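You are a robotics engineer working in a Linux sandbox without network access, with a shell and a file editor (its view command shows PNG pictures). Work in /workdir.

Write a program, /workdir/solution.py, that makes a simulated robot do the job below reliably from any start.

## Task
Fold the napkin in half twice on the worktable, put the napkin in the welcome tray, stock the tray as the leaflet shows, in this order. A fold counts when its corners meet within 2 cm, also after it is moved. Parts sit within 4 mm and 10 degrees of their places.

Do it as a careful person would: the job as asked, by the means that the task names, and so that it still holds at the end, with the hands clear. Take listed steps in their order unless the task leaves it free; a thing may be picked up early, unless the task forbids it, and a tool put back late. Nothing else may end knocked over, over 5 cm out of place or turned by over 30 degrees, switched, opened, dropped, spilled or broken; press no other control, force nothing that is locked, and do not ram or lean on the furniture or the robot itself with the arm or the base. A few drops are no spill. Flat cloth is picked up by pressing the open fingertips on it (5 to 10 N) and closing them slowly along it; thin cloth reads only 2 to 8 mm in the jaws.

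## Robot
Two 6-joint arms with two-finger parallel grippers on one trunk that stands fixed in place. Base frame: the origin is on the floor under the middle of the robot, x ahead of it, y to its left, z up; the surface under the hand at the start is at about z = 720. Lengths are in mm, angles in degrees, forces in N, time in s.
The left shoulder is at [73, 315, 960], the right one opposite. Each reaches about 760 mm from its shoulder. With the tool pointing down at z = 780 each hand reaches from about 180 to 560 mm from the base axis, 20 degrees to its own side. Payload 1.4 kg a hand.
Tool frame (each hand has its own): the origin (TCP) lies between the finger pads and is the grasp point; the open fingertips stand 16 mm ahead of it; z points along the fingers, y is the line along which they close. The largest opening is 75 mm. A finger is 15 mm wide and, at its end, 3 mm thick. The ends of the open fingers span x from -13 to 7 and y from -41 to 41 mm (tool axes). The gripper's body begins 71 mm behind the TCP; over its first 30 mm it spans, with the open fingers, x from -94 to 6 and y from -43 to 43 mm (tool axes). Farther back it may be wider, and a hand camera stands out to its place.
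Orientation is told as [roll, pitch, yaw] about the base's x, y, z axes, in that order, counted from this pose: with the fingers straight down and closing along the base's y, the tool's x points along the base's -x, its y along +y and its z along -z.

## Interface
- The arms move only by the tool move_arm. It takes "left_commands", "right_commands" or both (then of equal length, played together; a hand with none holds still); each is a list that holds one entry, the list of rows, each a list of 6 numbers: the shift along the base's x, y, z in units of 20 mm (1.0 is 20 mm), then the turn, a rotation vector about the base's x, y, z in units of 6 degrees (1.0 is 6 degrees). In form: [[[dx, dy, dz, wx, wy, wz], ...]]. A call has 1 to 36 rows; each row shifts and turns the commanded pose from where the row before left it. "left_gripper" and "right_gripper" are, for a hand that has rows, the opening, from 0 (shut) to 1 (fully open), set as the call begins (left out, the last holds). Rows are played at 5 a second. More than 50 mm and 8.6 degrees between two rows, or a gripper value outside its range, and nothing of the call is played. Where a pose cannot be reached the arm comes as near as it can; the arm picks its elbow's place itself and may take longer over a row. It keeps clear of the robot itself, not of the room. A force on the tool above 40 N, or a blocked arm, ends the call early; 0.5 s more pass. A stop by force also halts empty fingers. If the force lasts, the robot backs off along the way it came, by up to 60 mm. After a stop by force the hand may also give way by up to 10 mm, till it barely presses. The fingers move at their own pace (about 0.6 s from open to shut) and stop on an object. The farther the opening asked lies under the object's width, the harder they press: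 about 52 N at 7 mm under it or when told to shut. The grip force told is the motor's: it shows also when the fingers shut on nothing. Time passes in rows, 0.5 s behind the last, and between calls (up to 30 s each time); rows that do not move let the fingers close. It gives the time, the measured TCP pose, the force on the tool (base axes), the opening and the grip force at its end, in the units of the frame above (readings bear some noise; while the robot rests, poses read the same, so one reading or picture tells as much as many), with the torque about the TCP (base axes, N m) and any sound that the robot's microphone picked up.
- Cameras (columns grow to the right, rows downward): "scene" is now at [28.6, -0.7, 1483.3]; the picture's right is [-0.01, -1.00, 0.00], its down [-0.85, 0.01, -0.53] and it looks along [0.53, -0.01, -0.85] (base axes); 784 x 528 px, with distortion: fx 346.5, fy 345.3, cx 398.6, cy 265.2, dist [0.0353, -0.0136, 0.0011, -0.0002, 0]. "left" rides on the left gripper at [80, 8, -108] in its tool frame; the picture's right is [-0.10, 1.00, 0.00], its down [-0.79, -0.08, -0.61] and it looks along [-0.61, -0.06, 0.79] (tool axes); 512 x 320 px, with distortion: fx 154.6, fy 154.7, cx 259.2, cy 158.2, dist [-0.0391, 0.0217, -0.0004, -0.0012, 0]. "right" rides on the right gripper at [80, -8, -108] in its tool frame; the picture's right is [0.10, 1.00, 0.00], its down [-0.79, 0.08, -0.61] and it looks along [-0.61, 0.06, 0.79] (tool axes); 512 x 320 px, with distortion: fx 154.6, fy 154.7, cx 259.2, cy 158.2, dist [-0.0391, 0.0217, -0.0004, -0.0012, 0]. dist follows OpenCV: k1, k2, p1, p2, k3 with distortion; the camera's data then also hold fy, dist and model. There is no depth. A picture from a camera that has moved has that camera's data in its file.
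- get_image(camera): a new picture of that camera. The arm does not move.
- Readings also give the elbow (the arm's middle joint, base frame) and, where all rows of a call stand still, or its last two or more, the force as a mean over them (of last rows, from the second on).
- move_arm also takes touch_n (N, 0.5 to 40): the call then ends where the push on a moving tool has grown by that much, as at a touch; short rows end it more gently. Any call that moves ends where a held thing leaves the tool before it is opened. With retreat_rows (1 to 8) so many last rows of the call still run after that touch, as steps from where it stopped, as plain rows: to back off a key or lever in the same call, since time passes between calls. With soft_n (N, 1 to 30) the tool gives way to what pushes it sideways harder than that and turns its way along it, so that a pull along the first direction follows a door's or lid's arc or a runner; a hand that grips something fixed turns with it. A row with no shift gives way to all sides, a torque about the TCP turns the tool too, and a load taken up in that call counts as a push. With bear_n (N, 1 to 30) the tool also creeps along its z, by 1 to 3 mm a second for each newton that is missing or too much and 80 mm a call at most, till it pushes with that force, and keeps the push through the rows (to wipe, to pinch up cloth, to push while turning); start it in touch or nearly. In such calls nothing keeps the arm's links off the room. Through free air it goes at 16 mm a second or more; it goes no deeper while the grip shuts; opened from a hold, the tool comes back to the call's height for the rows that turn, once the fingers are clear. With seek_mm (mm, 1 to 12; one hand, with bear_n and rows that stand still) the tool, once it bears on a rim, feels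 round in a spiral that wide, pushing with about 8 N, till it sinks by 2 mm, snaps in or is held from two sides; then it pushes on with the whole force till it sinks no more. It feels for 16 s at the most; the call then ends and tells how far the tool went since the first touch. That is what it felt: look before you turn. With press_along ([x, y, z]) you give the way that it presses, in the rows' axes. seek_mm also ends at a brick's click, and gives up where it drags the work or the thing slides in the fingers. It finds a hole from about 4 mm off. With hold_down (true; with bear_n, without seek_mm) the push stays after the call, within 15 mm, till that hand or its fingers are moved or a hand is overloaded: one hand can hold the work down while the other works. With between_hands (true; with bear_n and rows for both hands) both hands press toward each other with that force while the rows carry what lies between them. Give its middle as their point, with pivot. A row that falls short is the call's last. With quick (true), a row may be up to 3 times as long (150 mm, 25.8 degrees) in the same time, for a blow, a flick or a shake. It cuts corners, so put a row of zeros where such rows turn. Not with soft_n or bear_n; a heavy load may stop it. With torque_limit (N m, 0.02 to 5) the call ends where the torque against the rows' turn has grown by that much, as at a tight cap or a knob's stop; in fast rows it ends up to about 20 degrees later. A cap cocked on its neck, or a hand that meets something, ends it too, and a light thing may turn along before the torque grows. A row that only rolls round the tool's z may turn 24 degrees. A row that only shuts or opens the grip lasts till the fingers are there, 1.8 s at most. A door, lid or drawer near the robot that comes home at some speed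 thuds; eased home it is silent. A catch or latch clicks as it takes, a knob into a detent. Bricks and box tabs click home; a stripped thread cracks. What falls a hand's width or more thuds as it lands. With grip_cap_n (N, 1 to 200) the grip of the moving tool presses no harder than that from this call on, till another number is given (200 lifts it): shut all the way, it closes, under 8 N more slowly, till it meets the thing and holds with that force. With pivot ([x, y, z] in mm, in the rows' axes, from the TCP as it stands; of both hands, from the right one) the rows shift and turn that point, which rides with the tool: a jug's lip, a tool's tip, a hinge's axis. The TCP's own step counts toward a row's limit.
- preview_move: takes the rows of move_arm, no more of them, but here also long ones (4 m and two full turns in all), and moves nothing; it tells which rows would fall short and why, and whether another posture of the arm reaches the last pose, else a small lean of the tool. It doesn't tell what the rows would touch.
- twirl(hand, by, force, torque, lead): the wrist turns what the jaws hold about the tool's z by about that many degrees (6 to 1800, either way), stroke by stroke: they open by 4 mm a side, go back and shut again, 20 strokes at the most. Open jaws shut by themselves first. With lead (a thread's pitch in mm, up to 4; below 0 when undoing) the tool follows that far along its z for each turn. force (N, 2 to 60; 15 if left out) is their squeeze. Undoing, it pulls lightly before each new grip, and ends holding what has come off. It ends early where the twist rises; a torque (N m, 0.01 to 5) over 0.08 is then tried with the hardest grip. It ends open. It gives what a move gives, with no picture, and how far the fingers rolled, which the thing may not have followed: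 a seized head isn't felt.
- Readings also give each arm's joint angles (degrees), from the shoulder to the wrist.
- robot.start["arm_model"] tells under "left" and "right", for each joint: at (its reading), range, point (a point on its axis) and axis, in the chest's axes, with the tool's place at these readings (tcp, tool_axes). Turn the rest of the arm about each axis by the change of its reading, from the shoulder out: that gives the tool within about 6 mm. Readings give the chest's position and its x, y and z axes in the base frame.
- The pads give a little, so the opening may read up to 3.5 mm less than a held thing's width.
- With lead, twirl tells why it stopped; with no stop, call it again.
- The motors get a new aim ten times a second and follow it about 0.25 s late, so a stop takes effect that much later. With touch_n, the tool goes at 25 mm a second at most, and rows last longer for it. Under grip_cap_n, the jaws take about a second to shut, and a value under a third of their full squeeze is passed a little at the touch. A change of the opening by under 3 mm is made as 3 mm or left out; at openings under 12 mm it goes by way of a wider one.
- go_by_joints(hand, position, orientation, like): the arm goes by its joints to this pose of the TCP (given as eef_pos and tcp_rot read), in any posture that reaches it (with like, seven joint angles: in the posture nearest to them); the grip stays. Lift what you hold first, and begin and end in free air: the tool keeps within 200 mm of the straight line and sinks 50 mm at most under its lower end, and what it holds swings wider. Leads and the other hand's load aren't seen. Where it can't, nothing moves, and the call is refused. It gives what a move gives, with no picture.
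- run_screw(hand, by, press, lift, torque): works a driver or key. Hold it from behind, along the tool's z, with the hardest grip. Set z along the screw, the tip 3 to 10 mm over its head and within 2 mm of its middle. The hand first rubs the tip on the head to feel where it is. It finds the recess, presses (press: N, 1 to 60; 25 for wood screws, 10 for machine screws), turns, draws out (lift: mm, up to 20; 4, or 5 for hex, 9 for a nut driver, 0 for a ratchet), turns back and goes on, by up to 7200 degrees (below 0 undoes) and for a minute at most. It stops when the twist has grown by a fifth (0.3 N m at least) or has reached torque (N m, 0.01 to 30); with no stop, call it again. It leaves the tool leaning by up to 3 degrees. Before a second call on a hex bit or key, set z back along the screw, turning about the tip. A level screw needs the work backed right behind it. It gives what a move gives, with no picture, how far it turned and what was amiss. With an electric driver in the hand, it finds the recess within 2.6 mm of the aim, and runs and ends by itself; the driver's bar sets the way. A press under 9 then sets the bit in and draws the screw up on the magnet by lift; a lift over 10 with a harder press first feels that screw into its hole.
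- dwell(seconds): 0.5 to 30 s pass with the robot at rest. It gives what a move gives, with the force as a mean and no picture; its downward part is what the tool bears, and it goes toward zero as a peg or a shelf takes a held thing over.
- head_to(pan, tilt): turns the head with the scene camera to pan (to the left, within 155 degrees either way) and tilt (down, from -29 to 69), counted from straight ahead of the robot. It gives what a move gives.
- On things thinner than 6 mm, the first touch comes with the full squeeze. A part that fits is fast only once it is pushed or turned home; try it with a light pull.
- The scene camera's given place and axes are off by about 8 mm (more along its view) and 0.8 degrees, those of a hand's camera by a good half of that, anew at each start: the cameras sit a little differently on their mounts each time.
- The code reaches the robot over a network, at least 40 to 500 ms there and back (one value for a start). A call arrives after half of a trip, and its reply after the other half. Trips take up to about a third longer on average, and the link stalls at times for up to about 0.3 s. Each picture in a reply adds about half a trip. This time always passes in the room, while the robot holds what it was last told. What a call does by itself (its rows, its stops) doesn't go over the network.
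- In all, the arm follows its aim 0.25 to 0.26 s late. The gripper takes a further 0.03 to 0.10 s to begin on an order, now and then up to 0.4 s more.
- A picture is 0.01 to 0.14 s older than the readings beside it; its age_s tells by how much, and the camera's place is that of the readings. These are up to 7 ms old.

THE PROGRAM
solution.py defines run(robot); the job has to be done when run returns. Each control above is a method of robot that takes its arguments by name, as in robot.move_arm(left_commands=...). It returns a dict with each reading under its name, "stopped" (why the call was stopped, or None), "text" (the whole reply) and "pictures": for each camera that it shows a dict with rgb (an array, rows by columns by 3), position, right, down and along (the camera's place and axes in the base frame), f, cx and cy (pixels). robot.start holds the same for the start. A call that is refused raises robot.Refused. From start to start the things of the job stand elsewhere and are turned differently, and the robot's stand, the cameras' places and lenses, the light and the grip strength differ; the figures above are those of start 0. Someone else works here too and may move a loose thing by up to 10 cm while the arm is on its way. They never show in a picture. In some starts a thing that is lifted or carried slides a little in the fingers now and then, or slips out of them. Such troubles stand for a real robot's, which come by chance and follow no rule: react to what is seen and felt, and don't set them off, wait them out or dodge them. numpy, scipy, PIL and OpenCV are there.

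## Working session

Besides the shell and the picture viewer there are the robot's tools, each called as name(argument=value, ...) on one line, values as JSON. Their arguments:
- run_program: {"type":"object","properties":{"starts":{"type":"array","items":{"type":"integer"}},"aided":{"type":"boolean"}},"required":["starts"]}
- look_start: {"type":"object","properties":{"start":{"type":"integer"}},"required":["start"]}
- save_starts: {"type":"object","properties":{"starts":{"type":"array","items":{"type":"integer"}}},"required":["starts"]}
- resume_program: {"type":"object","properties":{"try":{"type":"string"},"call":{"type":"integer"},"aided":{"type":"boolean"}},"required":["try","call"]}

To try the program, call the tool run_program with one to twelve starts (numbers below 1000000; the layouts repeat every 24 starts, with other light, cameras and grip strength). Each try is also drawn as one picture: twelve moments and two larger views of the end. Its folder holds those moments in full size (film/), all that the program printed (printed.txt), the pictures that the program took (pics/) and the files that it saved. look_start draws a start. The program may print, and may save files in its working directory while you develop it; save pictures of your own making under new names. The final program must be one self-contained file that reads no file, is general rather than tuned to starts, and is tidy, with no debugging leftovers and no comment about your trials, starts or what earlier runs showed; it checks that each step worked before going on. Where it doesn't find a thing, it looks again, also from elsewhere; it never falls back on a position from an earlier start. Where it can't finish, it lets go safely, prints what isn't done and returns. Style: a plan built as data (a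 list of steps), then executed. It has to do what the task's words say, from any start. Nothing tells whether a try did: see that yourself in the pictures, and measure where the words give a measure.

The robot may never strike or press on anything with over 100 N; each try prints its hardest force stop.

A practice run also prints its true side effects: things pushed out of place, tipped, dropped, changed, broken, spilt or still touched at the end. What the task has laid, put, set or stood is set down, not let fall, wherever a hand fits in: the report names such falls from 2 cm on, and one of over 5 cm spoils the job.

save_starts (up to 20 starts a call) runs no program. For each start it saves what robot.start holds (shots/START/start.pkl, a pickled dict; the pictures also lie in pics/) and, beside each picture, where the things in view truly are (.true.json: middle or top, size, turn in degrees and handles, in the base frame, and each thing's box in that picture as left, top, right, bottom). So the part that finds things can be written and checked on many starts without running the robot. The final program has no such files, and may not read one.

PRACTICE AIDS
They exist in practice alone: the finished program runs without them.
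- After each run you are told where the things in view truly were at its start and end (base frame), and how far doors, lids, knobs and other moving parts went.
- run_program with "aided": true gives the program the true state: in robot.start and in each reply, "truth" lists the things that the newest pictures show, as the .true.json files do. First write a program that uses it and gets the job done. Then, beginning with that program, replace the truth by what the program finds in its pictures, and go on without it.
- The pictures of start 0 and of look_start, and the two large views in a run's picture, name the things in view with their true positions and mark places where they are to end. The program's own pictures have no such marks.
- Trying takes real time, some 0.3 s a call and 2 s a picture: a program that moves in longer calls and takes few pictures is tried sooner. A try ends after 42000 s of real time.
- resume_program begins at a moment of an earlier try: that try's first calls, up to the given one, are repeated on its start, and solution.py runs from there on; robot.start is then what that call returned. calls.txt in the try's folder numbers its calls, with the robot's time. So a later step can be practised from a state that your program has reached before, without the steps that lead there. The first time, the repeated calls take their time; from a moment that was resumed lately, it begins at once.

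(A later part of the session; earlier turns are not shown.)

```bash
cd /workdir/dev; cat src/a_geometry.py src/b_table.py src/c_arms.py src/d_room.py
```

```text
"""Folds the napkin twice, lays it in the welcome tray and stocks the tray as the leaflet shows.

Lengths are in mm. A pose is a pair (position, rotation matrix). The head camera, levelled on the
table's edges, gives a map of the table top. Hand pictures are matched to that map, which tells
where the soft arms truly are; all work is done in the frame of that map.
"""
import copy
import itertools
from dataclasses import dataclass, field

import cv2
import numpy as np
from scipy import ndimage
from scipy.optimize import least_squares, minimize
from scipy.spatial.transform import Rotation

# ---------------------------------------------------------------- geometry

X, Y, Z = np.eye(3)
DOWN = np.diag([-1.0, 1.0, -1.0])
JOINTS = [0, 1, 3, 4, 5, 6]


class Trouble(Exception):
    """A step did not work out."""


def first(candidates, complaint):
    """The first candidate that is not None."""
    for candidate in candidates:
        if candidate is not None:
            return candidate
    raise Trouble(complaint)


def norm(v):
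    return float(np.linalg.norm(v))


def unit(v):
    v = np.asarray(v, float)
    return v / max(norm(v), 1e-9)


def flat(v):
    return np.array([v[0], v[1], 0.0])


def at_height(p, z):
    return np.array([p[0], p[1], z], float)


def heading(degrees):
    return np.array([np.cos(np.radians(degrees)), np.sin(np.radians(degrees)), 0.0])


def bearing(v):
    return float(np.degrees(np.arctan2(v[1], v[0])))


def wrap(degrees, period=360.0):
    return (degrees + period / 2) % period - period / 2


def turn(vector):
    return cv2.Rodrigues(np.asarray(vector, float))[0]


def turn_of(R):
    return Rotation.from_matrix(R).as_rotvec()


def angle_between(R, S):
    return float(np.degrees(np.arccos(np.clip((np.trace(R.T @ S) - 1) / 2, -1, 1))))


def tool(yaw, lean=0.0, roll=0.0):
    """Fingers down, the camera behind them as seen along `yaw`, the tips leaning ahead by `lean`."""
    return Rotation.from_euler('xyz', [roll, -lean, yaw], degrees=True).as_matrix() @ DOWN


def blend(a, b, t):
    return a[0] + t * (b[0] - a[0]), turn(t * turn_of(b[1] @ a[1].T)) @ a[1]


def shifted(pose, by):
    return pose[0] + by, pose[1]


class Chain:
    """An arm's kinematics."""

    def __init__(self, model, chest):
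        P = np.array(model['point'], float)[JOINTS] + chest
        A = np.array([unit(a) for a in np.array(model['axis'], float)[JOINTS]])
        p = np.array(model['tcp'], float) + chest
        R = Rotation.from_matrix(np.array(model['tool_axes']).T).as_matrix()
        for i, a in enumerate(np.radians(model['at'])[JOINTS]):
            back = turn(-a * A[i])
            P[i + 1:] = P[i] + (P[i + 1:] - P[i]) @ back.T
            A[i + 1:] = A[i + 1:] @ back.T
            p, R = P[i] + back @ (p - P[i]), back @ R
        self.P, self.A, self.p, self.R = P, A, p, R
        self.low, self.high = np.radians(np.array(model['range'])[JOINTS]).T
        self.base = flat(P[0])

    def frames(self, q):
        """The tool's pose, and a point and the axis of each joint."""
        R, t = np.eye(3), np.zeros(3)
        P, A = np.zeros((6, 3)), np.zeros((6, 3))
        for i in range(6):
            P[i], A[i] = R @ self.P[i] + t, R @ self.A[i]
            R = R @ turn(q[i] * self.A[i])
            t = P[i] - R @ self.P[i]
        return R @ self.p + t, R @ self.R, P, A

    def pose(self, q):
        return self.frames(q)[:2]

    def solve(self, pose, q=None, margin=2.0):
        """Joint angles for a pose, `margin` degrees inside their ranges (the elbow thrice that); None if there are none."""
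        p, R = pose
        low, high = self.low + np.radians(margin), self.high - np.radians(margin)
        low[2] += np.radians(max(2 * margin, 0))
        if q is None:
            q = np.array([np.radians(bearing(p - self.base)) * self.A[0][2], 0.9, 1.1, 0.9, 1.57, 0.0])
            q[5] = np.clip(turn_of(self.pose(q)[1].T @ R)[2] * (self.A[5] @ self.R[:, 2]), -2, 2)
        q = np.clip(q, low, high)
        for _ in range(30):
            at, Rat, P, A = self.frames(q)
            e = np.concatenate([p - at, 200 * cv2.Rodrigues(R @ Rat.T)[0].ravel()])
            if np.abs(e).max() < 0.05:
                return q
            arm = at - P
            J = np.vstack([(A[:, [1, 2, 0]] * arm[:, [2, 0, 1]] - A[:, [2, 0, 1]] * arm[:, [1, 2, 0]]).T, 200 * A.T])
            dq = np.linalg.solve(J.T @ J + 10 * np.eye(6), J.T @ e)
            new = np.clip(q + dq * min(1, 0.5 / np.abs(dq).max()), low, high)
            if np.abs(new - q).max() < 2e-3 and np.abs(e).max() > 3:
                break
            q = new
        return None


class View:
    """A picture with its camera."""

    def __init__(self, picture):
        self.rgb = picture['rgb']
        self.p = np.array(picture['position'], float)
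        axes = np.array([picture['right'], picture['down'], picture['along']], float)
        self.R = Rotation.from_matrix(axes.T).as_matrix()
        self.K = np.array([[picture['f'], 0, picture['cx']], [0, picture['fy'], picture['cy']], [0, 0, 1.0]])
        self.dist = np.array(picture['dist'], float)

    def placed(self, p, R):
        view = copy.copy(self)
        view.p, view.R = p, R
        return view

    def moved(self, shift, spin=np.zeros(3)):
        return self.placed(self.p + shift, turn(spin) @ self.R)

    def project(self, points):
        c = (np.asarray(points, float) - self.p) @ self.R
        z = np.maximum(c[..., 2], 1e-3)
        x, y = np.clip(c[..., 0] / z, -3, 3), np.clip(c[..., 1] / z, -3, 3)
        k1, k2, p1, p2 = self.dist[:4]
        r2 = np.minimum(x * x + y * y, 4.0)
        g = 1 + k1 * r2 + k2 * r2 * r2
        u = x * g + 2 * p1 * x * y + p2 * (r2 + 2 * x * x)
        v = y * g + p1 * (r2 + 2 * y * y) + 2 * p2 * x * y
        return np.stack([u * self.K[0, 0] + self.K[0, 2], v * self.K[1, 1] + self.K[1, 2]], -1)

    def rays(self, uv):
        uv = np.asarray(uv, float)
        n = cv2.undistortPointsIter(uv.reshape(-1, 1, 2), self.K, self.dist, None, None, (3, 20, 1e-6)).reshape(-1, 2)
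        return (np.c_[n, np.ones(len(n))] @ self.R.T).reshape(uv.shape[:-1] + (3,))

    def on_plane(self, uv, z):
        d = self.rays(uv)
        return self.p + d * ((z - self.p[2]) / d[..., 2:])

    def shows(self, uv, pad=2):
        h, w = self.rgb.shape[:2]
        return (uv[..., 0] > pad) & (uv[..., 0] < w - 1 - pad) & (uv[..., 1] > pad) & (uv[..., 1] < h - 1 - pad)


def sample(image, uv):
    grid = uv.astype(np.float32) if uv.ndim == 3 else uv.astype(np.float32).reshape(1, -1, 2)
    out = cv2.remap(image, grid[..., 0], grid[..., 1], cv2.INTER_LINEAR, borderMode=cv2.BORDER_REPLICATE)
    return out.reshape(uv.shape[:-1] + image.shape[2:])


def blur(image, sigma):
    return cv2.GaussianBlur(np.asarray(image, np.float32), (0, 0), sigma)


def logs(rgb):
    return np.log(rgb.astype(np.float32) + 8)


def disc(radius):
    return cv2.getStructuringElement(cv2.MORPH_ELLIPSE, (2 * radius + 1, 2 * radius + 1))


def grow(mask, radius):
    return cv2.dilate(mask.astype(np.uint8), disc(radius)) > 0


def shrink(mask, radius):
    return cv2.erode(mask.astype(np.uint8), disc(radius)) > 0
# ---------------------------------------------------------------- the table as a map

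TABLE_Z = 720.0
TABLE_SIZE = np.array([800.0, 1230.0])
TABLE_THICK = 25.0
CELL = 2.0


def find_edge(view, middle, out, half, search):
    """Pixels on the straight edge near `middle` at which wood ends towards `out`."""
    along = np.cross(out, Z)
    s, t = np.arange(-search, search + 1.0), np.linspace(-half, half, 90)
    columns = np.arange(len(t))
    uv = view.project(middle + s[:, None, None] * out + t[None, :, None] * along)
    light = blur(logs(view.rgb)[..., :2].mean(-1), 0.6)
    drop = -np.gradient(blur(sample(light, uv), 0.8), axis=0) * view.shows(uv)
    yellow = blur(sample(view.rgb[..., 1].astype(np.float32) - view.rgb[..., 2], uv), 2)
    merit = np.clip(drop, 0, 0.06) * np.clip(np.roll(yellow, 12, axis=0) / 45, 0, 1) ** 2
    lines = np.concatenate([np.clip(np.arange(len(s))[:, None] + np.round(slope * t).astype(int), 0, len(s) - 1)
                            for slope in np.linspace(-0.06, 0.06, 49)])
    rows = np.clip(lines[merit[lines, columns].sum(1).argmax()] + np.arange(-4, 5)[:, None], 0, len(s) - 1)
    w = np.maximum(drop[rows, columns], 0) ** 3
    good = w.max(0) > 0.012 ** 3
    if good.sum() < 5:
        raise Trouble('an edge of the table is not seen')
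    at = (w * s[rows]).sum(0)[good] / w.sum(0)[good]
    return view.project(middle + at[:, None] * out + t[good, None] * along)


def level_on_table(view):
    """The head's view, corrected so that the table has its true shape, and the table's middle."""
    deep, wide = TABLE_SIZE
    under = TABLE_Z - TABLE_THICK
    near = find_edge(view, np.array([280, 0, under]), -X, 480, 120)
    x = np.median(view.on_plane(near, under)[:, 0])
    right = find_edge(view, np.array([x + deep / 2, -wide / 2 - 20, TABLE_Z]), -Y, deep / 2 - 20, 220)
    y = np.median(view.on_plane(right, TABLE_Z)[:, 1])
    left = find_edge(view, np.array([x + deep / 2, y + wide, TABLE_Z]), Y, deep / 2 - 20, 50)
    far = find_edge(view, np.array([x + deep, y + 220, TABLE_Z]), X, 180, 50)
    edges = [(near, under, 0, -deep / 2, 1.0), (right, TABLE_Z, 1, -wide / 2, 1.0),
             (left, TABLE_Z, 1, wide / 2, 1.0), (far, TABLE_Z, 0, deep / 2, 3.0)]

    def gaps(a):
        v = view.moved(a[:3], np.radians(a[3:6]))
        spin = turn(np.radians(a[8]) * Z)
        return [(((v.on_plane(uv, z) - flat(a[6:8])) @ spin)[:, k] - at) / spread for uv, z, k, at, spread in edges]

    a = np.r_[np.zeros(6), x + deep / 2, y + wide / 2, 0]
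    for loss in ('soft_l1', 'cauchy'):
        a = least_squares(lambda a: np.concatenate(gaps(a) + [a[:3] / 8, a[3:6] / 0.7, a[8:] / 0.3]),
                          a, loss=loss, f_scale=1.5).x
    if min((np.abs(g) < 1.5).sum() for g in gaps(a)[:3]) < 45 or abs(a[2]) > 45 or norm(a[3:6]) > 3.5:
        raise Trouble("the table's edges do not fit together")
    return view.moved(a[:3], np.radians(a[3:6])), a[6:8]


def bare_wood(rgb, seen):
    """Where a picture from above shows wood, knots included."""
    L = logs(rgb)
    red, yellow, light = blur(L[..., 0] - L[..., 1], 0.8), blur(L[..., 1] - L[..., 2], 0.8), L[..., 1]
    warm = seen & (yellow > 0.2) & (red > -0.05) & (light > 4.0)
    if warm.sum() < 50:
        return warm
    red0, yellow0 = np.median(red[warm]), np.median(yellow[warm])
    wood = seen & (np.abs(red - red0) < 0.16) & (np.abs(yellow - yellow0) < 0.2) & (light > 3.8)
    _, labels, stats, _ = cv2.connectedComponentsWithStats((~wood).astype(np.uint8))
    for i in np.flatnonzero(stats[:, 4] < 330):
        left, top, w, h = stats[i, :4]
        box = np.s_[top:top + h, left:left + w]
        spot = labels[box] == i
        r = red[box][spot]
        if i and r.mean() > red0 and r.max() < red0 + 0.6 and yellow[box][spot].min() > 0.1 and seen[box][spot].all():
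            wood[box] |= spot
    return shrink(wood, 2)


def grain(light, mask, fine, coarse):
    """The wood's pattern, free of shadows and exposure."""
    m = mask.astype(np.float32)

    def mean(a, sigma):
        return blur(a * m, sigma) / (blur(m, sigma) + 1e-4)

    band = (mean(light, fine) - mean(light, coarse)) * m
    return band / np.sqrt(mean(band * band, 3 * coarse) + 0.012 ** 2)


def brightness(rgb):
    return logs(rgb)[..., 1:].mean(-1)


class TableMap:
    """The table top from straight above."""

    def __init__(self, middle):
        self.low, self.high = middle - TABLE_SIZE / 2, middle + TABLE_SIZE / 2
        x, y = np.meshgrid(*[np.arange(a, b - 1e-6, CELL) for a, b in zip(self.low, self.high)], indexing='ij')
        self.points = np.stack([x, y, np.full(x.shape, TABLE_Z)], -1)
        self.light = np.zeros(x.shape, np.float32)
        self.known = np.zeros(x.shape, bool)

    def add(self, view, covered):
        """Takes in the bare wood of a head picture where the map has none yet."""
        uv = view.project(self.points)
        rgb = sample(view.rgb.astype(np.float32), uv)
        bare = bare_wood(rgb, view.shows(uv)) & ~covered
        bare[:3] = bare[-3:] = bare[:, :3] = bare[:, -3:] = False
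        light, both = brightness(rgb), bare & self.known
        light += blur((self.light - light) * both, 12) / (blur(both, 12) + 1e-4)
        self.light = np.where(self.known, self.light, light)
        self.known |= bare

    def locate(self, view, covered, search):
        """A hand's view moved to where it fits the map, how well it fits and the spread of its pose."""
        reach = min(2.3 * (view.p[2] - TABLE_Z), 420)
        (i, j), n = ((view.p[:2] - self.low) / CELL).astype(int), int(reach / CELL)
        box = np.s_[max(i - n, 0):max(i + n, 0), max(j - n, 0):max(j + n, 0)]
        P, light = self.points[box], self.light[box]
        if min(light.shape) < 20:
            return view, 0.0, None
        usable = self.known[box] & ~covered[box] & (np.linalg.norm(P[..., :2] - view.p[:2], axis=-1) < reach)
        rgb = view.rgb.astype(np.float32)
        coloured = shrink(np.ptp(cv2.blur(rgb, (3, 3)), axis=-1) > 22, 2).astype(np.float32)

        def from_above(v, image, k=1):
            uv = v.project(P[::k, ::k])
            return sample(image, uv), v.shows(uv) & ((P[::k, ::k] - v.p) @ v.R[:, 2] > 20) & (sample(coloured, uv) > 0.9)

        if search:
            pad, soft, tries = 8, blur(brightness(rgb), 0.8), []
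            target = np.pad(grain(cv2.blur(light, (2, 2))[::2, ::2], usable[::2, ::2], 0.8, 4), pad)
            back = -134 * view.R[:, 2]
            for spin in np.radians(list(itertools.product(np.arange(-6, 7, 2), repeat=3))):
                v = view.moved(turn(spin) @ back - back, spin)
                pattern = np.clip(grain(*from_above(v, soft, 2), 0.8, 4), -2, 2)
                _, top, _, at = cv2.minMaxLoc(cv2.matchTemplate(target, pattern, cv2.TM_CCORR))
                tries.append((top, v.moved((flat(at[::-1]) - flat([pad, pad])) * 2 * CELL)))
            view = max(tries, key=lambda t: t[0])[1]
        for fine, coarse, rounds in ((2.5, 10, 5), (1.2, 5, 8)):
            image, seen = from_above(view, rgb)
            wood = bare_wood(image, seen) & usable
            use = shrink(wood, 1)
            if use.sum() < 400:
                return view, 0.0, None
            a = grain(light, wood, fine, coarse)
            for _ in range(rounds):
                b = grain(brightness(from_above(view, rgb)[0]), wood, fine, coarse)
                gx, gy = (g[use] for g in np.gradient((a + b) / 2, CELL))
                d = (P - view.p)[use]
                n = np.c_[gx, gy, -(gx * d[:, 0] + gy * d[:, 1]) / d[:, 2]]
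                J, e = np.c_[n, np.cross(d, n)], (b - a)[use]
                w = 1 / (1 + (blur((b - a) ** 2, 4)[use] / 0.4) ** 2) / (1 + e * e)
                H = (J * w[:, None]).T @ J + np.diag([0.3, 0.3, 0.3, 3e3, 3e3, 3e3])
                step = np.linalg.solve(H, J.T @ (w * e))
< truncated lines 366-433 >
...ray(reply[self.name + '_contact_force'], float)

    def fit_mount(self, rgb):
        """Shifts the camera on the tool so that the open fingertips are where its pictures show them."""
        self.backdrops.append(rgb[..., 0].astype(np.float32))
        images = self.backdrops[-1], np.percentile(self.backdrops, 85, axis=0).astype(np.float32)
        outlines = TIP_OUTLINES if self.side < 0 else [o * [-1, 1] for o in TIP_OUTLINES[::-1]]
        for i, expected in enumerate(self.camera.project(TIP_APEXES)):
            found = [find_tip(image, outlines[i], expected) for image in images]
            self.tips[i] = max(found + [self.tips[i]], key=lambda tip: tip[1])
        if self.tip_match > 0.8:
            tips = np.array([uv for uv, _ in self.tips])
            self.mount = least_squares(lambda m: np.r_[(self.camera.moved(m).project(TIP_APEXES) - tips).ravel() / 0.3, m / 5],
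                                       np.zeros(3)).x
            self.weights = None

    @property
    def tip_match(self):
        return min(match for _, match in self.tips)

    def _features(self, pose):
        return np.concatenate([pose[0] / 220, pose[1][:, 2] / 0.9, pose[1][:, 0] / 2.0])

    def _plane(self, pose):
        return turn(np.radians(bearing(pose[0] - self.chain.base)) * Z)

    @staticmethod
    def _kernel(a, b):
        d = ((a[:, None] - b[None]) ** 2).sum(-1)
        parts = np.stack([np.ones_like(d), np.exp(-d / 2), np.exp(-d / 0.08)])
        spread = np.array([[6, 7, 0.8]] * 3 + [np.radians([3.5, 1.0, 0.12])] * 3)
        return np.tensordot(spread ** 2, parts, 1)

    def _learn(self):
        """Gaussian-process regression of the true pose's offset from the read one."""
        fixes, offsets, noise = self.fixes[-80:], [], []
        for age, (read, seen, spread) in enumerate(fixes[::-1]):
            R = seen.R @ self.camera.R.T
            lever = -R @ (self.camera.p + self.mount)
            S = self._plane(read).T
            offsets.append(np.r_[S @ (seen.p + lever - read[0]), S @ turn_of(R @ read[1].T)])
            T = np.block([[S, S @ np.cross(np.eye(3), lever).T], [np.zeros((3, 3)), S]])
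            stale = np.r_[[1.0] * 3, np.radians([0.15] * 3)] * min(age, 1)
            noise.append(np.diag(T @ spread @ T.T) * (1 if age else 0.3) + stale ** 2)
        self.places = np.array([self._features(read) for read, _, _ in fixes[::-1]])
        K = self._kernel(self.places, self.places)
        self.weights = np.array([np.linalg.solve(K[k] + np.diag(np.array(noise)[:, k]), np.array(offsets)[:, k])
                                 for k in range(6)])

    def _offset(self, read):
        if not self.fixes:
            return np.zeros(3), np.eye(3)
        if self.weights is None:
            self._learn()
        e = (self._kernel(self._features(read)[None], self.places)[:, 0] * self.weights).sum(1)
        S = self._plane(read)
        return S @ e[:3], turn(S @ e[3:])

    def to_true(self, read):
        shift, spin = self._offset(read)
        return read[0] + shift, spin @ read[1]

    def to_read(self, pose):
        read = pose
        for _ in range(3):
            shift, spin = self._offset(read)
            read = pose[0] - shift, spin.T @ pose[1]
        return read

    @property
    def pose(self):
        return self.to_true(self.read)

    def joints(self, pose, near=None, margin=3.0):
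        return self.chain.solve(self.to_read(pose), near, margin)

    def view_from(self, pose, view):
        return view.placed(pose[0] + pose[1] @ (self.camera.p + self.mount), pose[1] @ self.camera.R)

    def shape(self, q, opening):
        """Spheres that fill the hand and the forearm: their middles and radii."""
        read_p, read_R, P, _ = self.chain.frames(q)
        p, R = self.to_true((read_p, read_R))
        fingers = FINGER + [0, opening / 2, 0, 0]
        hand = np.vstack([fingers, fingers * [1, -1, 1, 1], HAND])
        forearm = P[3] + np.linspace(0, 1, 7)[:, None] * (P[2] - P[3])
        return np.vstack([p + hand[:, :3] @ R.T, forearm]), np.r_[hand[:, 3], [48.0] * 7]

    def along_line(self, *poses):
        """The joints' track for straight moves through the poses."""
        track, a = [self.q], self.pose
        for b in poses:
            n = int(max(norm(b[0] - a[0]) / 20, angle_between(a[1], b[1]) / 6)) + 1
            for t in np.arange(1, n + 1) / n:
                q = self.joints(blend(a, b, t), track[-1], 4.0 if t < 1 else 1.0)
                if q is not None:
                    track.extend(np.linspace(track[-1], q, int(np.abs(q - track[-1]).max() / 0.2) + 2)[1:])
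            if q is None:
                raise Trouble(f'the {self.name} hand cannot reach {b[0].round()}')
            a = b
        return np.array(track)

    def along_joints(self, *stops):
        """The joints' track for even turns through the given joint angles."""
        track = [self.q]
        for q in stops:
            track.extend(np.linspace(track[-1], q, int(np.abs(q - track[-1]).max() / 0.08) + 2)[1:])
        return np.array(track)

    def effort(self, track, pace):
        """For each point of a track, the rows that it takes to get there."""
        poses = [self.chain.pose(q) for q in track]
        steps = [max(norm(b[0] - a[0]) / pace, angle_between(a[1], b[1]) / min(6.0, 0.3 * pace), 1e-6)
                 for a, b in zip(poses, poses[1:])]
        return np.r_[0, np.cumsum(steps)]

    def commands(self, track, pressing):
        """The joint commands that make the joints follow a track in spite of their friction."""
        lead = self.lag if pressing else np.clip(self.lag, -1.35 * SLACK, 1.35 * SLACK)
        held, commands = track[0].copy(), [track[0] + self.lag]
        for q in track[1:]:
            moving = np.abs(q - held) > np.radians(0.04)
            way = np.sign(q - held)
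            lead = np.where(moving & (way * lead < 0.7 * SLACK), way * SLACK, lead)
            held = np.where(moving, q, held)
            commands.append(np.clip(q + lead, self.chain.low + 0.004, self.chain.high - 0.004))
        return np.array(commands)

    def fine_command(self, goal, stiffness):
        """The joint command for a last small correction. Only joints that do more good than harm take part."""
        p, R = self.to_read(goal)
        at, Rat, P, A = self.chain.frames(self.q)
        J = np.vstack([np.cross(A, at - P).T, A.T]) * stiffness[:, None]
        e = np.r_[p - at, turn_of(R @ Rat.T)] * stiffness
        choices = []
        for used in itertools.product((False, True), repeat=6):
            K = J * used
            step = np.linalg.solve(K.T @ K + 300 * np.eye(6), K.T @ e)
            onward = step * self.lag > 0.6 * SLACK_BACK * np.abs(step)
            scatter = K * np.where(onward, SCATTER_ON, SCATTER_BACK)
            choices.append((norm(e - K @ step) ** 2 + 0.7 * (scatter ** 2).sum(), step, onward))
        _, step, onward = min(choices, key=lambda c: c[0])
        way = np.sign(step)
        back = way * (SLACK_BACK + 0.5 * np.clip(way * self.lag + SLACK_BACK, -0.006, 0.002))
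        lead = np.where(onward, self.lag - way * np.minimum(SLIP, 0.5 * np.abs(step)), back)
        return self.q + step + np.where(step == 0, self.lag, lead)


def resampled(track, marks, at):
    return np.array([np.interp(at, marks, column) for column in track.T]).T


def rows_between(poses):
    return np.array([np.r_[(b[0] - a[0]) / 20, np.degrees(turn_of(b[1] @ a[1].T)) / 6] for a, b in zip(poses, poses[1:])])


class Body:
    """The robot: moves in true poses, and pictures with their true cameras."""

    def __init__(self, robot):
        self.robot = robot
        self.left, self.right = Arm('left', robot.start), Arm('right', robot.start)
        self.arms = (self.left, self.right)

    def call(self, control, **arguments):
        try:
            reply = getattr(self.robot, control)(**arguments)
        except self.robot.Refused as refusal:
            raise Trouble(f'{control} was refused: {refusal}')
        if 'left_eef_pos' in reply:
            for arm in self.arms:
                arm.update(reply)
        return reply

    def picture(self, camera):
        return View(self.call('get_image', camera=camera)['pictures'][camera])

    def play(self, tracks, pace=35.0, rest=1, grips=None, pressing=False, loaded=False, **options):
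        """Plays joint tracks together, at about `pace` mm a row. Returns why they ended early, if they did.

        With `pressing` a push that the hands already exert is kept; `loaded` hands may be held back by what they touch.
        """
        efforts = {arm: arm.effort(track, pace) for arm, track in tracks.items()}
        n = int(np.ceil(1.2 * max(e[-1] for e in efforts.values())))
        t = np.linspace(0, 1, n + 1)
        t = np.r_[t - 0.1 * np.sin(2 * np.pi * t) * min(1, 6 / n), np.ones(rest)]
        paths = {arm: resampled(track, efforts[arm], t * efforts[arm][-1]) for arm, track in tracks.items()}
        commands = {arm: arm.commands(path, pressing) for arm, path in paths.items()}
        while True:
            rows = {arm: rows_between([arm.chain.pose(q) for q in c]) for arm, c in commands.items()}
            too_long = np.flatnonzero(np.any([(np.linalg.norm(r[:, :3], axis=1) > 2.4) | (np.linalg.norm(r[:, 3:], axis=1) > 1.4)
                                              for r in rows.values()], axis=0))
            if not len(too_long):
                break
            commands = {arm: np.insert(c, too_long + 1, (c[too_long] + c[too_long + 1]) / 2, axis=0) for arm, c in commands.items()}
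        count = len(next(iter(rows.values())))
        for part in np.array_split(np.arange(count), (count + 35) // 36):
            arguments = {arm.name + '_commands': [r[part].tolist()] for arm, r in rows.items()}
            arguments.update({arm.name + '_gripper': float(np.clip(g / FULL_OPENING, 0, 1)) for arm, g in (grips or {}).items()})
            reply = self.call('move_arm', **arguments, **options)
            if reply['stopped'] or 'out of reach' in reply['text']:
                for arm in tracks:
                    arm.lag = np.zeros(6)
                return reply['stopped'] or 'a hand fell short of its way'
        for arm in tracks:
            arm.lag = commands[arm][-1] - arm.q
            if not pressing and not loaded:
                steps = np.diff(paths[arm][max(n - 4, 0):n + 1], axis=0)
                last = steps.sum(0)
                sure = (np.abs(last) > np.radians(1.0)) & (np.abs(steps).sum(0) < 1.01 * np.abs(last))
                give = np.radians(0.3)
                middle, half = np.where(sure, np.sign(last) * SLACK, 0), np.where(sure, give, SLACK + give)
                arm.lag = np.clip(arm.lag, middle - half, middle + half)
        return None

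    def follow(self, tracks, **options):
        """Plays joint tracks that have to run to their end."""
        why = self.play(tracks, **options)
        if why:
            raise Trouble(why)

    def move(self, ways, **options):
        """Straight moves through poses, for one arm or both."""
        self.follow({arm: arm.along_line(*poses) for arm, poses in ways.items()}, **options)

    def settle(self, goals, within=1.0, rounds=4, upright=0.5, degrees=1.5):
        """Small moves until the hands are at their goals. `upright` weighs errors in height."""
        stiffness = np.r_[1, 1, upright, [np.degrees(within / degrees)] * 3]
        for _ in range(rounds):
            errors = {arm: np.r_[goal[0] - arm.pose[0], turn_of(goal[1] @ arm.pose[1].T)] * stiffness
                      for arm, goal in goals.items()}
            commands = {arm: arm.fine_command(goals[arm], stiffness) for arm, e in errors.items()
                        if max(norm(e[:3]), norm(e[3:])) > within}
            arguments = {}
            for arm, command in commands.items():
                path = np.linspace(arm.q + arm.lag, command, 3)
                if np.abs(path[-1] - path[0]).max() > 1e-4:
                    rows = rows_between([arm.chain.pose(q) for q in path[[0, 1, 2, 2]]])
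                    arguments[arm.name + '_commands'] = [rows.tolist()]
            if not arguments:
                return
            stopped = self.call('move_arm', **arguments)['stopped']
            for arm, command in commands.items():
                arm.lag = np.zeros(6) if stopped else np.clip(command - arm.q, -2 * SLACK, 2 * SLACK)

    def grip(self, openings, rows=2, **options):
        arguments = {}
        for arm, opening in openings.items():
            arguments[arm.name + '_commands'] = [[[0.0] * 6] * rows]
            arguments[arm.name + '_gripper'] = float(np.clip(opening / FULL_OPENING, 0, 1))
        return self.call('move_arm', **arguments, **options)

    def look(self, arm, table, covered):
        """A hand's picture with its true camera. Its match with the map teaches the arm where it is."""
        given = self.picture(arm.name)
        R = given.R @ arm.camera.R.T
        read = given.p - R @ arm.camera.p, R
        if arm.opening > FULL_OPENING - 0.5 and len(arm.backdrops) < 16:
            arm.fit_mount(given.rgb)
        guess = arm.view_from(arm.to_true(read), given)
        settled = len(arm.fixes) > 2
        view, fit, spread = table.locate(guess, covered, not arm.fixes)
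        if arm.fixes and fit < 0.6 and not settled:
            view, fit, spread = table.locate(guess, covered, True)
        close = norm(view.p - guess.p) < 25 and angle_between(view.R, guess.R) < 3
        self.last_fit = fit, view, guess, spread
        if fit > 0.62 and (close or not settled or fit > 0.8):
            arm.fixes.append((read, view, spread * (0.3 / (1.1 - fit)) ** -2))
            arm.weights = None
        return arm.view_from(arm.to_true(read), given)
# ---------------------------------------------------------------- solids and clearances


@dataclass
class Solid:
    """A box, or a cylinder along its own z."""
    centre: np.ndarray
    axes: np.ndarray
    half: np.ndarray
    round: bool = False

    def distance(self, points):
        c = np.abs((points - self.centre) @ self.axes)
        d = np.stack([np.hypot(c[..., 0], c[..., 1]), c[..., 2]], -1) - self.half[1:] if self.round else c - self.half
        return np.linalg.norm(np.maximum(d, 0), axis=-1) + np.minimum(d.max(-1), 0)


def block(low, high):
    return Solid((np.array(low) + high) / 2, np.eye(3), (np.array(high) - low) / 2)


def furniture(table):
    """The robot's platform and the cabinets beside the table."""
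    (near, right), (_, left) = table.low, table.high
    return [block([-300, -420, 600], [170, 420, 862]),
            block([near + 280, left, 600], [1500, 1500, 865]), block([near + 280, -1500, 600], [1500, right, 865])]


def clearance(spheres, solids):
    middles, radii = spheres
    return min([(solid.distance(middles) - radii).min() for solid in solids], default=1e3)


def gap_between(a, b):
    return (np.linalg.norm(a[0][:, None] - b[0][None], axis=-1) - a[1][:, None] - b[1][None]).min()
```

```bash
cd /workdir/dev; tail -8 src/b_table.py; head -66 src/c_arms.py; cat src/g_cloth.py src/k_hands.py
```

```text
                w = 1 / (1 + (blur((b - a) ** 2, 4)[use] / 0.4) ** 2) / (1 + e * e)
                H = (J * w[:, None]).T @ J + np.diag([0.3, 0.3, 0.3, 3e3, 3e3, 3e3])
                step = np.linalg.solve(H, J.T @ (w * e))
                view = view.moved(step[:3], step[3:])
                if norm(step[:3]) < 0.1:
                    break
        fit = (a * b)[use].mean() / np.sqrt((a * a)[use].mean() * (b * b)[use].mean())
        return view, float(fit), 20 * np.linalg.inv(H)
# ---------------------------------------------------------------- the arms

FULL_OPENING = 75.0
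TIP = 16.0
# A joint stops this far short of its command, held by friction.
SLACK = np.radians([0.33, 1.12, 0.88, 0.7, 0.56, 0.62])
# In small steps: how far it stops short after turning back, how far it slips on when it does not,
# and the scatter of both.
SLACK_BACK = np.radians([0.24, 1.04, 0.82, 0.62, 0.55, 0.55])
SLIP = np.radians([0.02, 0.03, 0.17, 0.14, 0.08, 0.15])
SCATTER_BACK = np.radians([0.11, 0.33, 0.28, 0.2, 0.14, 0.16])
SCATTER_ON = np.radians([0.11, 0.15, 0.2, 0.2, 0.16, 0.15])
# The outlines of the two fingertips in the right hand's picture, in pixels from their apexes,
# and where such an apex is on the tool.
TIP_OUTLINES = [np.array([[-1, 4.3], [-3.2, 4.6], [-6.8, 8.1], [-17.2, 20], [-27.7, 28], [-1.1, 28], [-0.2, 20], [-0.2, 4.6]]),
                np.array([[1.3, 4.3], [-0.5, 4.6], [-1.8, 8.3], [-3.2, 12.3], [-3.6, 28], [23.3, 28], [15.3, 20], [3.1, 4.6]])]
TIP_APEXES = np.array([[8.4, -38.8, 17.8], [8.4, 38.8, 17.8]])
# Spheres (x, y, z, radius) in the tool's frame: a shut finger, and the rest of the hand with its camera.
FINGER = np.array([[x, r, z, r] for z, back, r in ((14, 2, 2), (7, -8, 2.3), (0, -14, 2.8), (-10, -22, 3.5), (-20, -29, 4.5),
                                                  (-32, -38, 6), (-46, -58, 8), (-60, -80, 11))
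                   for x in np.linspace(back, 7 - r, int((7 - back) / (2 * r + 3)) + 2)])
HAND = np.array([[x, y, -87, 17] for x in (-78, -44, -10) for y in (-28, 0, 28)]
                + [[-44, 0, -125, 40], [-66, 0, -166, 42], [-22, 0, -166, 42], [-44, 0, -205, 45]]
                + [[25, 0, -135, 12], [55, 0, -125, 12], [85, 0, -116, 25]])


def find_tip(image, outline, expected):
    """The pixel of a fingertip's apex, dark before a bright ground, and how well it matches."""
    apex = np.array([27 if outline[:, 0].mean() < 0 else 16, 4])
    shape = np.zeros((30 * 8, 44 * 8), np.uint8)
    cv2.fillPoly(shape, [np.round((outline + apex + 0.5) * 8 - 0.5).astype(np.int32)], 255)
    shape = blur(cv2.resize(shape, (44, 30), interpolation=cv2.INTER_AREA), 0.9)
    u, v = np.round(expected - apex - 14).astype(int)
    score = cv2.matchTemplate(-np.clip(image[v:v + 58, u:u + 72], 70, 160), shape, cv2.TM_CCOEFF_NORMED)
    _, top, _, at = cv2.minMaxLoc(cv2.resize(score, None, fx=10, fy=10, interpolation=cv2.INTER_CUBIC))
    return np.array([u, v]) + apex + (np.array(at) - 4.5) / 10, top


class Arm:
    """One arm: its readings, and what the pictures have taught about where it truly is."""

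    def __init__(self, name, start):
        self.name, self.side = name, (1 if name == 'left' else -1)
        self.chain = Chain(start['arm_model'][name], np.array(start['chest position']))
        self.update(start)
        self.lag = np.zeros(6)
        camera = View(start['pictures'][name])
        p, R = self.read
        self.camera = camera.placed(R.T @ (camera.p - p), R.T @ camera.R)
        self.mount = np.zeros(3)
        self.backdrops, self.tips = [], [(None, 0.0)] * 2
        self.fixes = []
        self.weights = None

    def update(self, reply):
        roll, pitch, yaw = reply[self.name + '_tcp_rot']
        self.read = np.array(reply[self.name + '_eef_pos'], float), tool(yaw, -pitch, roll)
        q = np.radians(reply[self.name + '_joint angles'])[JOINTS]
        exact = self.chain.solve(self.read, q, -3)
        self.q = exact if exact is not None and np.abs(exact - q).max() < 0.01 else q
        self.opening = reply[self.name + '_opening']
        self.squeeze = reply[self.name + '_finger_force']
        self.force = np.array(reply[self.name + '_contact_force'], float)

    def fit_mount(self, rgb):
        """Shifts the camera on the tool so that the open fingertips are where its pictures show them."""
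# ---------------------------------------------------------------- seeing the napkin

NAPKIN = 288.0
CHECK = 27.0


@dataclass
class Bend:
    """A convex bend of an outline: its point, the ways along the outline from it, and its angle."""
    point: np.ndarray
    ahead: np.ndarray
    behind: np.ndarray
    angle: float
    index: int

    @property
    def inward(self):
        return heading(bearing(self.ahead) + self.angle / 2)

    @property
    def hold(self):
        """Where to pinch it, and the hand's yaw."""
        inset = np.clip(19 / np.tan(np.radians(self.angle / 2)), 15, 38)
        return self.point + inset * self.inward, bearing(self.inward)


@dataclass
class Cloth:
    """The napkin's outline on the table, counter-clockwise, a point every two millimetres.

    `weave` holds, for each point, four times the direction of the checks beside it as a complex number.
    """
    outline: np.ndarray
    weave: np.ndarray
    mask: np.ndarray

    @property
    def area(self):
        return cv2.contourArea(self.outline[:, :2].astype(np.float32))

    @property
    def middle(self):
        m = cv2.moments(self.outline[:, :2].astype(np.float32))
        return np.array([m['m10'] / m['m00'], m['m01'] / m['m00'], TABLE_Z])

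    def corners(self):
        """The corners of the four straight sides that fit the outline best: near right, far right, far left, near left."""
        box = cv2.boxPoints(cv2.minAreaRect(self.outline[:, :2].astype(np.float32))).astype(float)
        box = np.c_[box, np.full(4, TABLE_Z)]
        box = box[np.argsort([bearing(p - box.mean(0)) for p in box])]
        sides = []
        for a, b in zip(box, np.roll(box, -1, axis=0)):
            u = unit(b - a)
            n = np.cross(Z, u)
            s, d = (self.outline - a) @ u, (self.outline - a) @ n
            near = (np.abs(s / norm(b - a) - 0.5) < 0.42) & (d < 0.4 * np.abs((box - a) @ n).max())
            slope, offset = np.polyfit(s[near], d[near], 1) if near.sum() > 5 else (0, 0)
            sides.append((a + offset * n, u + slope * n))
        return np.array([p + u * np.linalg.lstsq(np.c_[u, -v], q - p, rcond=None)[0][0]
                         for (p, u), (q, v) in zip(sides[-1:] + sides[:-1], sides)])

    def sides(self):
        """The lengths of the right, far, left and near side."""
        corners = self.corners()
        return np.linalg.norm(np.roll(corners, -1, axis=0) - corners, axis=1)

    def bends(self):
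        n = 14
        ahead, behind = (np.roll(self.outline, k, axis=0) - self.outline for k in (-n, n))
        angles = np.degrees(np.arctan2(np.cross(ahead, behind)[:, 2], (ahead * behind).sum(1))) % 360
        bends = []
        for i in np.flatnonzero((angles == ndimage.minimum_filter1d(angles, 2 * n + 1, mode='wrap')) & (angles < 165)):
            sides = [self.outline.take(i + way * np.arange(4, 24), axis=0, mode='wrap') for way in (1, -1)]
            u, v = (unit(side[10:].mean(0) - side[:10].mean(0)) for side in sides)
            along = np.linalg.lstsq(np.c_[u, -v], sides[1].mean(0) - sides[0].mean(0), rcond=None)[0][0]
            tip = sides[0].mean(0) + along * u - self.outline[i]
            bends.append(Bend(self.outline[i] + unit(tip) * min(norm(tip), 6), u, v, (bearing(v) - bearing(u)) % 360, i))
        return [bend for bend in bends if bend.angle < 165]

    def hems(self):
        """Stretches of the outline between two bends as (merit, start, end). Long, straight ones along the checks are best."""
        found = []
        for a, b in itertools.permutations(self.bends(), 2):
            chord = b.point - a.point
            part = np.arange(a.index, a.index + (b.index - a.index) % len(self.outline)) % len(self.outline)
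            if 110 < norm(chord) < 1.25 * NAPKIN and 2 * len(part) < 1.5 * norm(chord):
                off = np.abs((self.outline[part] - a.point) @ np.cross(Z, unit(chord)))
                along = (self.weave[part] * np.exp(-4j * np.radians(bearing(chord)))).real
                merit = norm(chord) * (0.3 + 0.7 * along.mean()) - 2.5 * off.mean() - 3 * max(norm(chord) - NAPKIN - 14, 0)
                found.append((merit - sum(0.4 * max(bend.angle - 100, 0) for bend in (a, b)), a, b))
        return sorted(found, key=lambda hem: -hem[0])

    def far_sides(self):
        """For a heap: pairs of bends, far enough apart for two hands, as (merit, right, left). The farthest are best."""
        return [(2 * (a.point[0] + b.point[0]), a, b) for a, b in itertools.permutations(self.bends(), 2)
                if b.point[1] - a.point[1] > 105]


def find_cloth(view, table, height=TABLE_Z + 3):
    """The largest patch of red and white checks on the table."""
    points = table.points + (height - TABLE_Z) * Z
    uv = view.project(points)
    L = logs(sample(view.rgb.astype(np.float32), uv))
    red, yellow = blur(L[..., 0] - L[..., 1], 0.5), blur(L[..., 1] - L[..., 2], 0.6)
    wood = table.known & view.shows(uv)
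    paler = np.median(yellow[wood]) - yellow
    pale = (paler > 0.165) & (L.max(-1) > 3.7) & view.shows(uv)
    checks = shrink(pale & (red > np.median(red[wood]) + 0.3), 1)
    count, labels, stats, _ = cv2.connectedComponentsWithStats(shrink(grow(pale & grow(checks, 15), 1), 2).astype(np.uint8))
    if count < 2 or stats[1:, 4].max() * CELL ** 2 < 6000:
        raise Trouble('the napkin is not seen')
    mask = ndimage.binary_fill_holes(grow(labels == 1 + stats[1:, 4].argmax(), 2) & pale)
    fine = cv2.resize(blur(mask, 0.8), None, fx=2, fy=2) > 0.5
    contour = max(cv2.findContours(fine.astype(np.uint8), cv2.RETR_EXTERNAL, cv2.CHAIN_APPROX_NONE)[0], key=len)[:, 0]
    line = table.low + (contour[:, ::-1] - 0.5) * CELL / 2
    line = ndimage.gaussian_filter1d(line, 1.5, axis=0, mode='wrap')
    if cv2.contourArea(line.astype(np.float32), True) < 0:
        line = line[::-1]
    marks = np.r_[0, np.cumsum(np.linalg.norm(np.diff(line, axis=0), axis=1))]
    line = resampled(line, marks, np.arange(0, marks[-1], 2))
    cells = tuple(np.clip((line - table.low) / CELL, 0, np.array(mask.shape) - 1).astype(int).T)
    inner = shrink(mask, 1)
    pattern = (red - blur(red * inner, 5) / (blur(inner, 5) + 1e-4)) * inner
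    ways, power = np.arange(0, 180, 15), []
    for way in ways:
        phase = points @ heading(way) * 2 * np.pi / CHECK
        power.append(blur(blur(pattern * np.cos(phase), 6) ** 2 + blur(pattern * np.sin(phase), 6) ** 2, 4)[cells])
    weave = np.exp(4j * np.radians(ways)) @ power / (np.sum(power, axis=0) + 1e-9)
    weave /= np.abs(weave) + 0.15
    return Cloth(np.c_[line, np.full(len(line), TABLE_Z)], weave, mask)
# ---------------------------------------------------------------- moving about

# The point of the shut fingers that touches the table.
NIB = np.array([5.0, 0.0, 13.0])
TRAVEL_Z = 880.0
ARM_GAP = 25.0


def nib_of(pose):
    return pose[0] + pose[1] @ NIB


def by_nib(point, R):
    return point - R @ NIB, R


class Worker:
    """The robot at its table: pictures, and ways through the room."""

    def __init__(self, robot):
        self.body = Body(robot)
        self.left, self.right = self.arms = self.body.arms
        self.head = self.table = self.covered = None

    def solids(self):
        return furniture(self.table) if self.table else []

    def other(self, arm):
        return self.right if arm is self.left else self.left

    def leaned(self, arm, point, R, margin=7.0, least=-30, room=-1e3):
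        """The pose with the nib at a point, leaned outward from `R` as little as reach and room allow."""
        axis = np.cross(unit(flat(point) - arm.chain.base), Z)
        for lean in sorted(range(least, 90, 5), key=abs):
            pose = by_nib(point, turn(np.radians(lean) * axis) @ R)
            q = arm.joints(pose, margin=margin)
            if q is not None and (room < 0 or clearance(arm.shape(q, 30), self.solids()) > room):
                return pose
        raise Trouble(f'the {arm.name} hand cannot reach {point.round()}')

    @staticmethod
    def gap(poses, opening):
        """How far hands at these poses are from each other."""
        shapes = [arm.shape(arm.joints(pose, margin=1), opening) for arm, pose in poses.items()]
        return gap_between(*shapes) if len(shapes) > 1 else np.inf

    def raised(self, arm, pose, by):
        try:
            return self.leaned(arm, nib_of(pose) + by * Z, pose[1], 5.0, room=10.0)
        except Trouble:
            return self.leaned(arm, nib_of(pose) + by * Z, pose[1], 3.0)

    def tracks_apart(self, tracks):
        """Whether the arms keep clear of each other when they follow these tracks together."""
        shapes = []
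        for arm in self.arms:
            track = tracks.get(arm, np.array([arm.q, arm.q]))
            marks = arm.effort(track, 40)
            shapes.append([arm.shape(q, arm.opening) for q in resampled(track, marks, np.linspace(0, marks[-1], 16))])
        gaps = [gap_between(*two) for two in zip(*shapes)]
        return min(gaps) > min(ARM_GAP + 18, gaps[0], gaps[-1]) - 6

    def way_over(self, arm, goal, aside):
        """A joint track to a pose, over everything that stands on the table, that comes in from `aside` mm to the arm's side."""
        ends = [arm.pose, goal] + [self.leaned(arm, nib_of(goal) + aside * arm.side * Y, goal[1], 3.0)] * (aside > 0)
        for extra in (0, 40, 80, 130, 180):
            start, end, *beside = [self.raised(arm, pose, max(TRAVEL_Z + extra - nib_of(pose)[2], 0)) for pose in ends]
            over = arm.along_joints(*[arm.joints(pose, margin=1) for pose in (start, *beside, end)])
            if min(clearance(arm.shape(q, FULL_OPENING), self.solids()) for q in over[min(2, len(over) - 1)::2]) > 12:
                break
        down = [arm.joints(blend(end, goal, t), margin=1) for t in (0.5, 1)]
        return arm.along_joints(*over[1:], *[q for q in down if q is not None])

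    def travel(self, goals, grips=None):
        """Takes hands to poses by their joints."""
        low = [arm for arm in goals if nib_of(arm.pose)[2] < TRAVEL_Z - 15]
        if low:
            self.body.move({arm: [self.raised(arm, arm.pose, TRAVEL_Z - nib_of(arm.pose)[2])] for arm in low}, rest=0)
        for aside in (0, 80, 160):
            tracks = {arm: self.way_over(arm, goal, aside) for arm, goal in goals.items()}
            if self.tracks_apart(tracks):
                return self.body.follow(tracks, pace=40, grips=grips)
            for a, b in itertools.permutations(goals, 2):
                if self.tracks_apart({a: tracks[a]}) and self.tracks_apart({a: tracks[a][[-1, -1]], b: tracks[b]}):
                    for arm in (a, b):
                        self.body.follow({arm: tracks[arm]}, pace=40, grips=grips and {arm: grips[arm]})
                    return None
        self.body.move({arm: [self.leaned(arm, nib_of(arm.pose) + 120 * arm.side * Y, arm.pose[1], 3.0)] for arm in self.arms})
        self.body.follow({arm: self.way_over(arm, goal, 160) for arm, goal in goals.items()}, pace=40, grips=grips)

    def park(self, *arms):
        """Takes hands out of the head's view of the table."""
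        goals = {arm: (np.array([150, arm.side * 555, 1000.0]), tool(arm.side * 70, 10)) for arm in arms or self.arms}
        goals = {arm: goal for arm, goal in goals.items() if norm(goal[0] - arm.pose[0]) > 40}
        if goals:
            self.travel(goals)

    def overview(self):
        return self.body.picture('scene').placed(self.head.p, self.head.R)

    def look(self, arm):
        return self.body.look(arm, self.table, self.covered)
```

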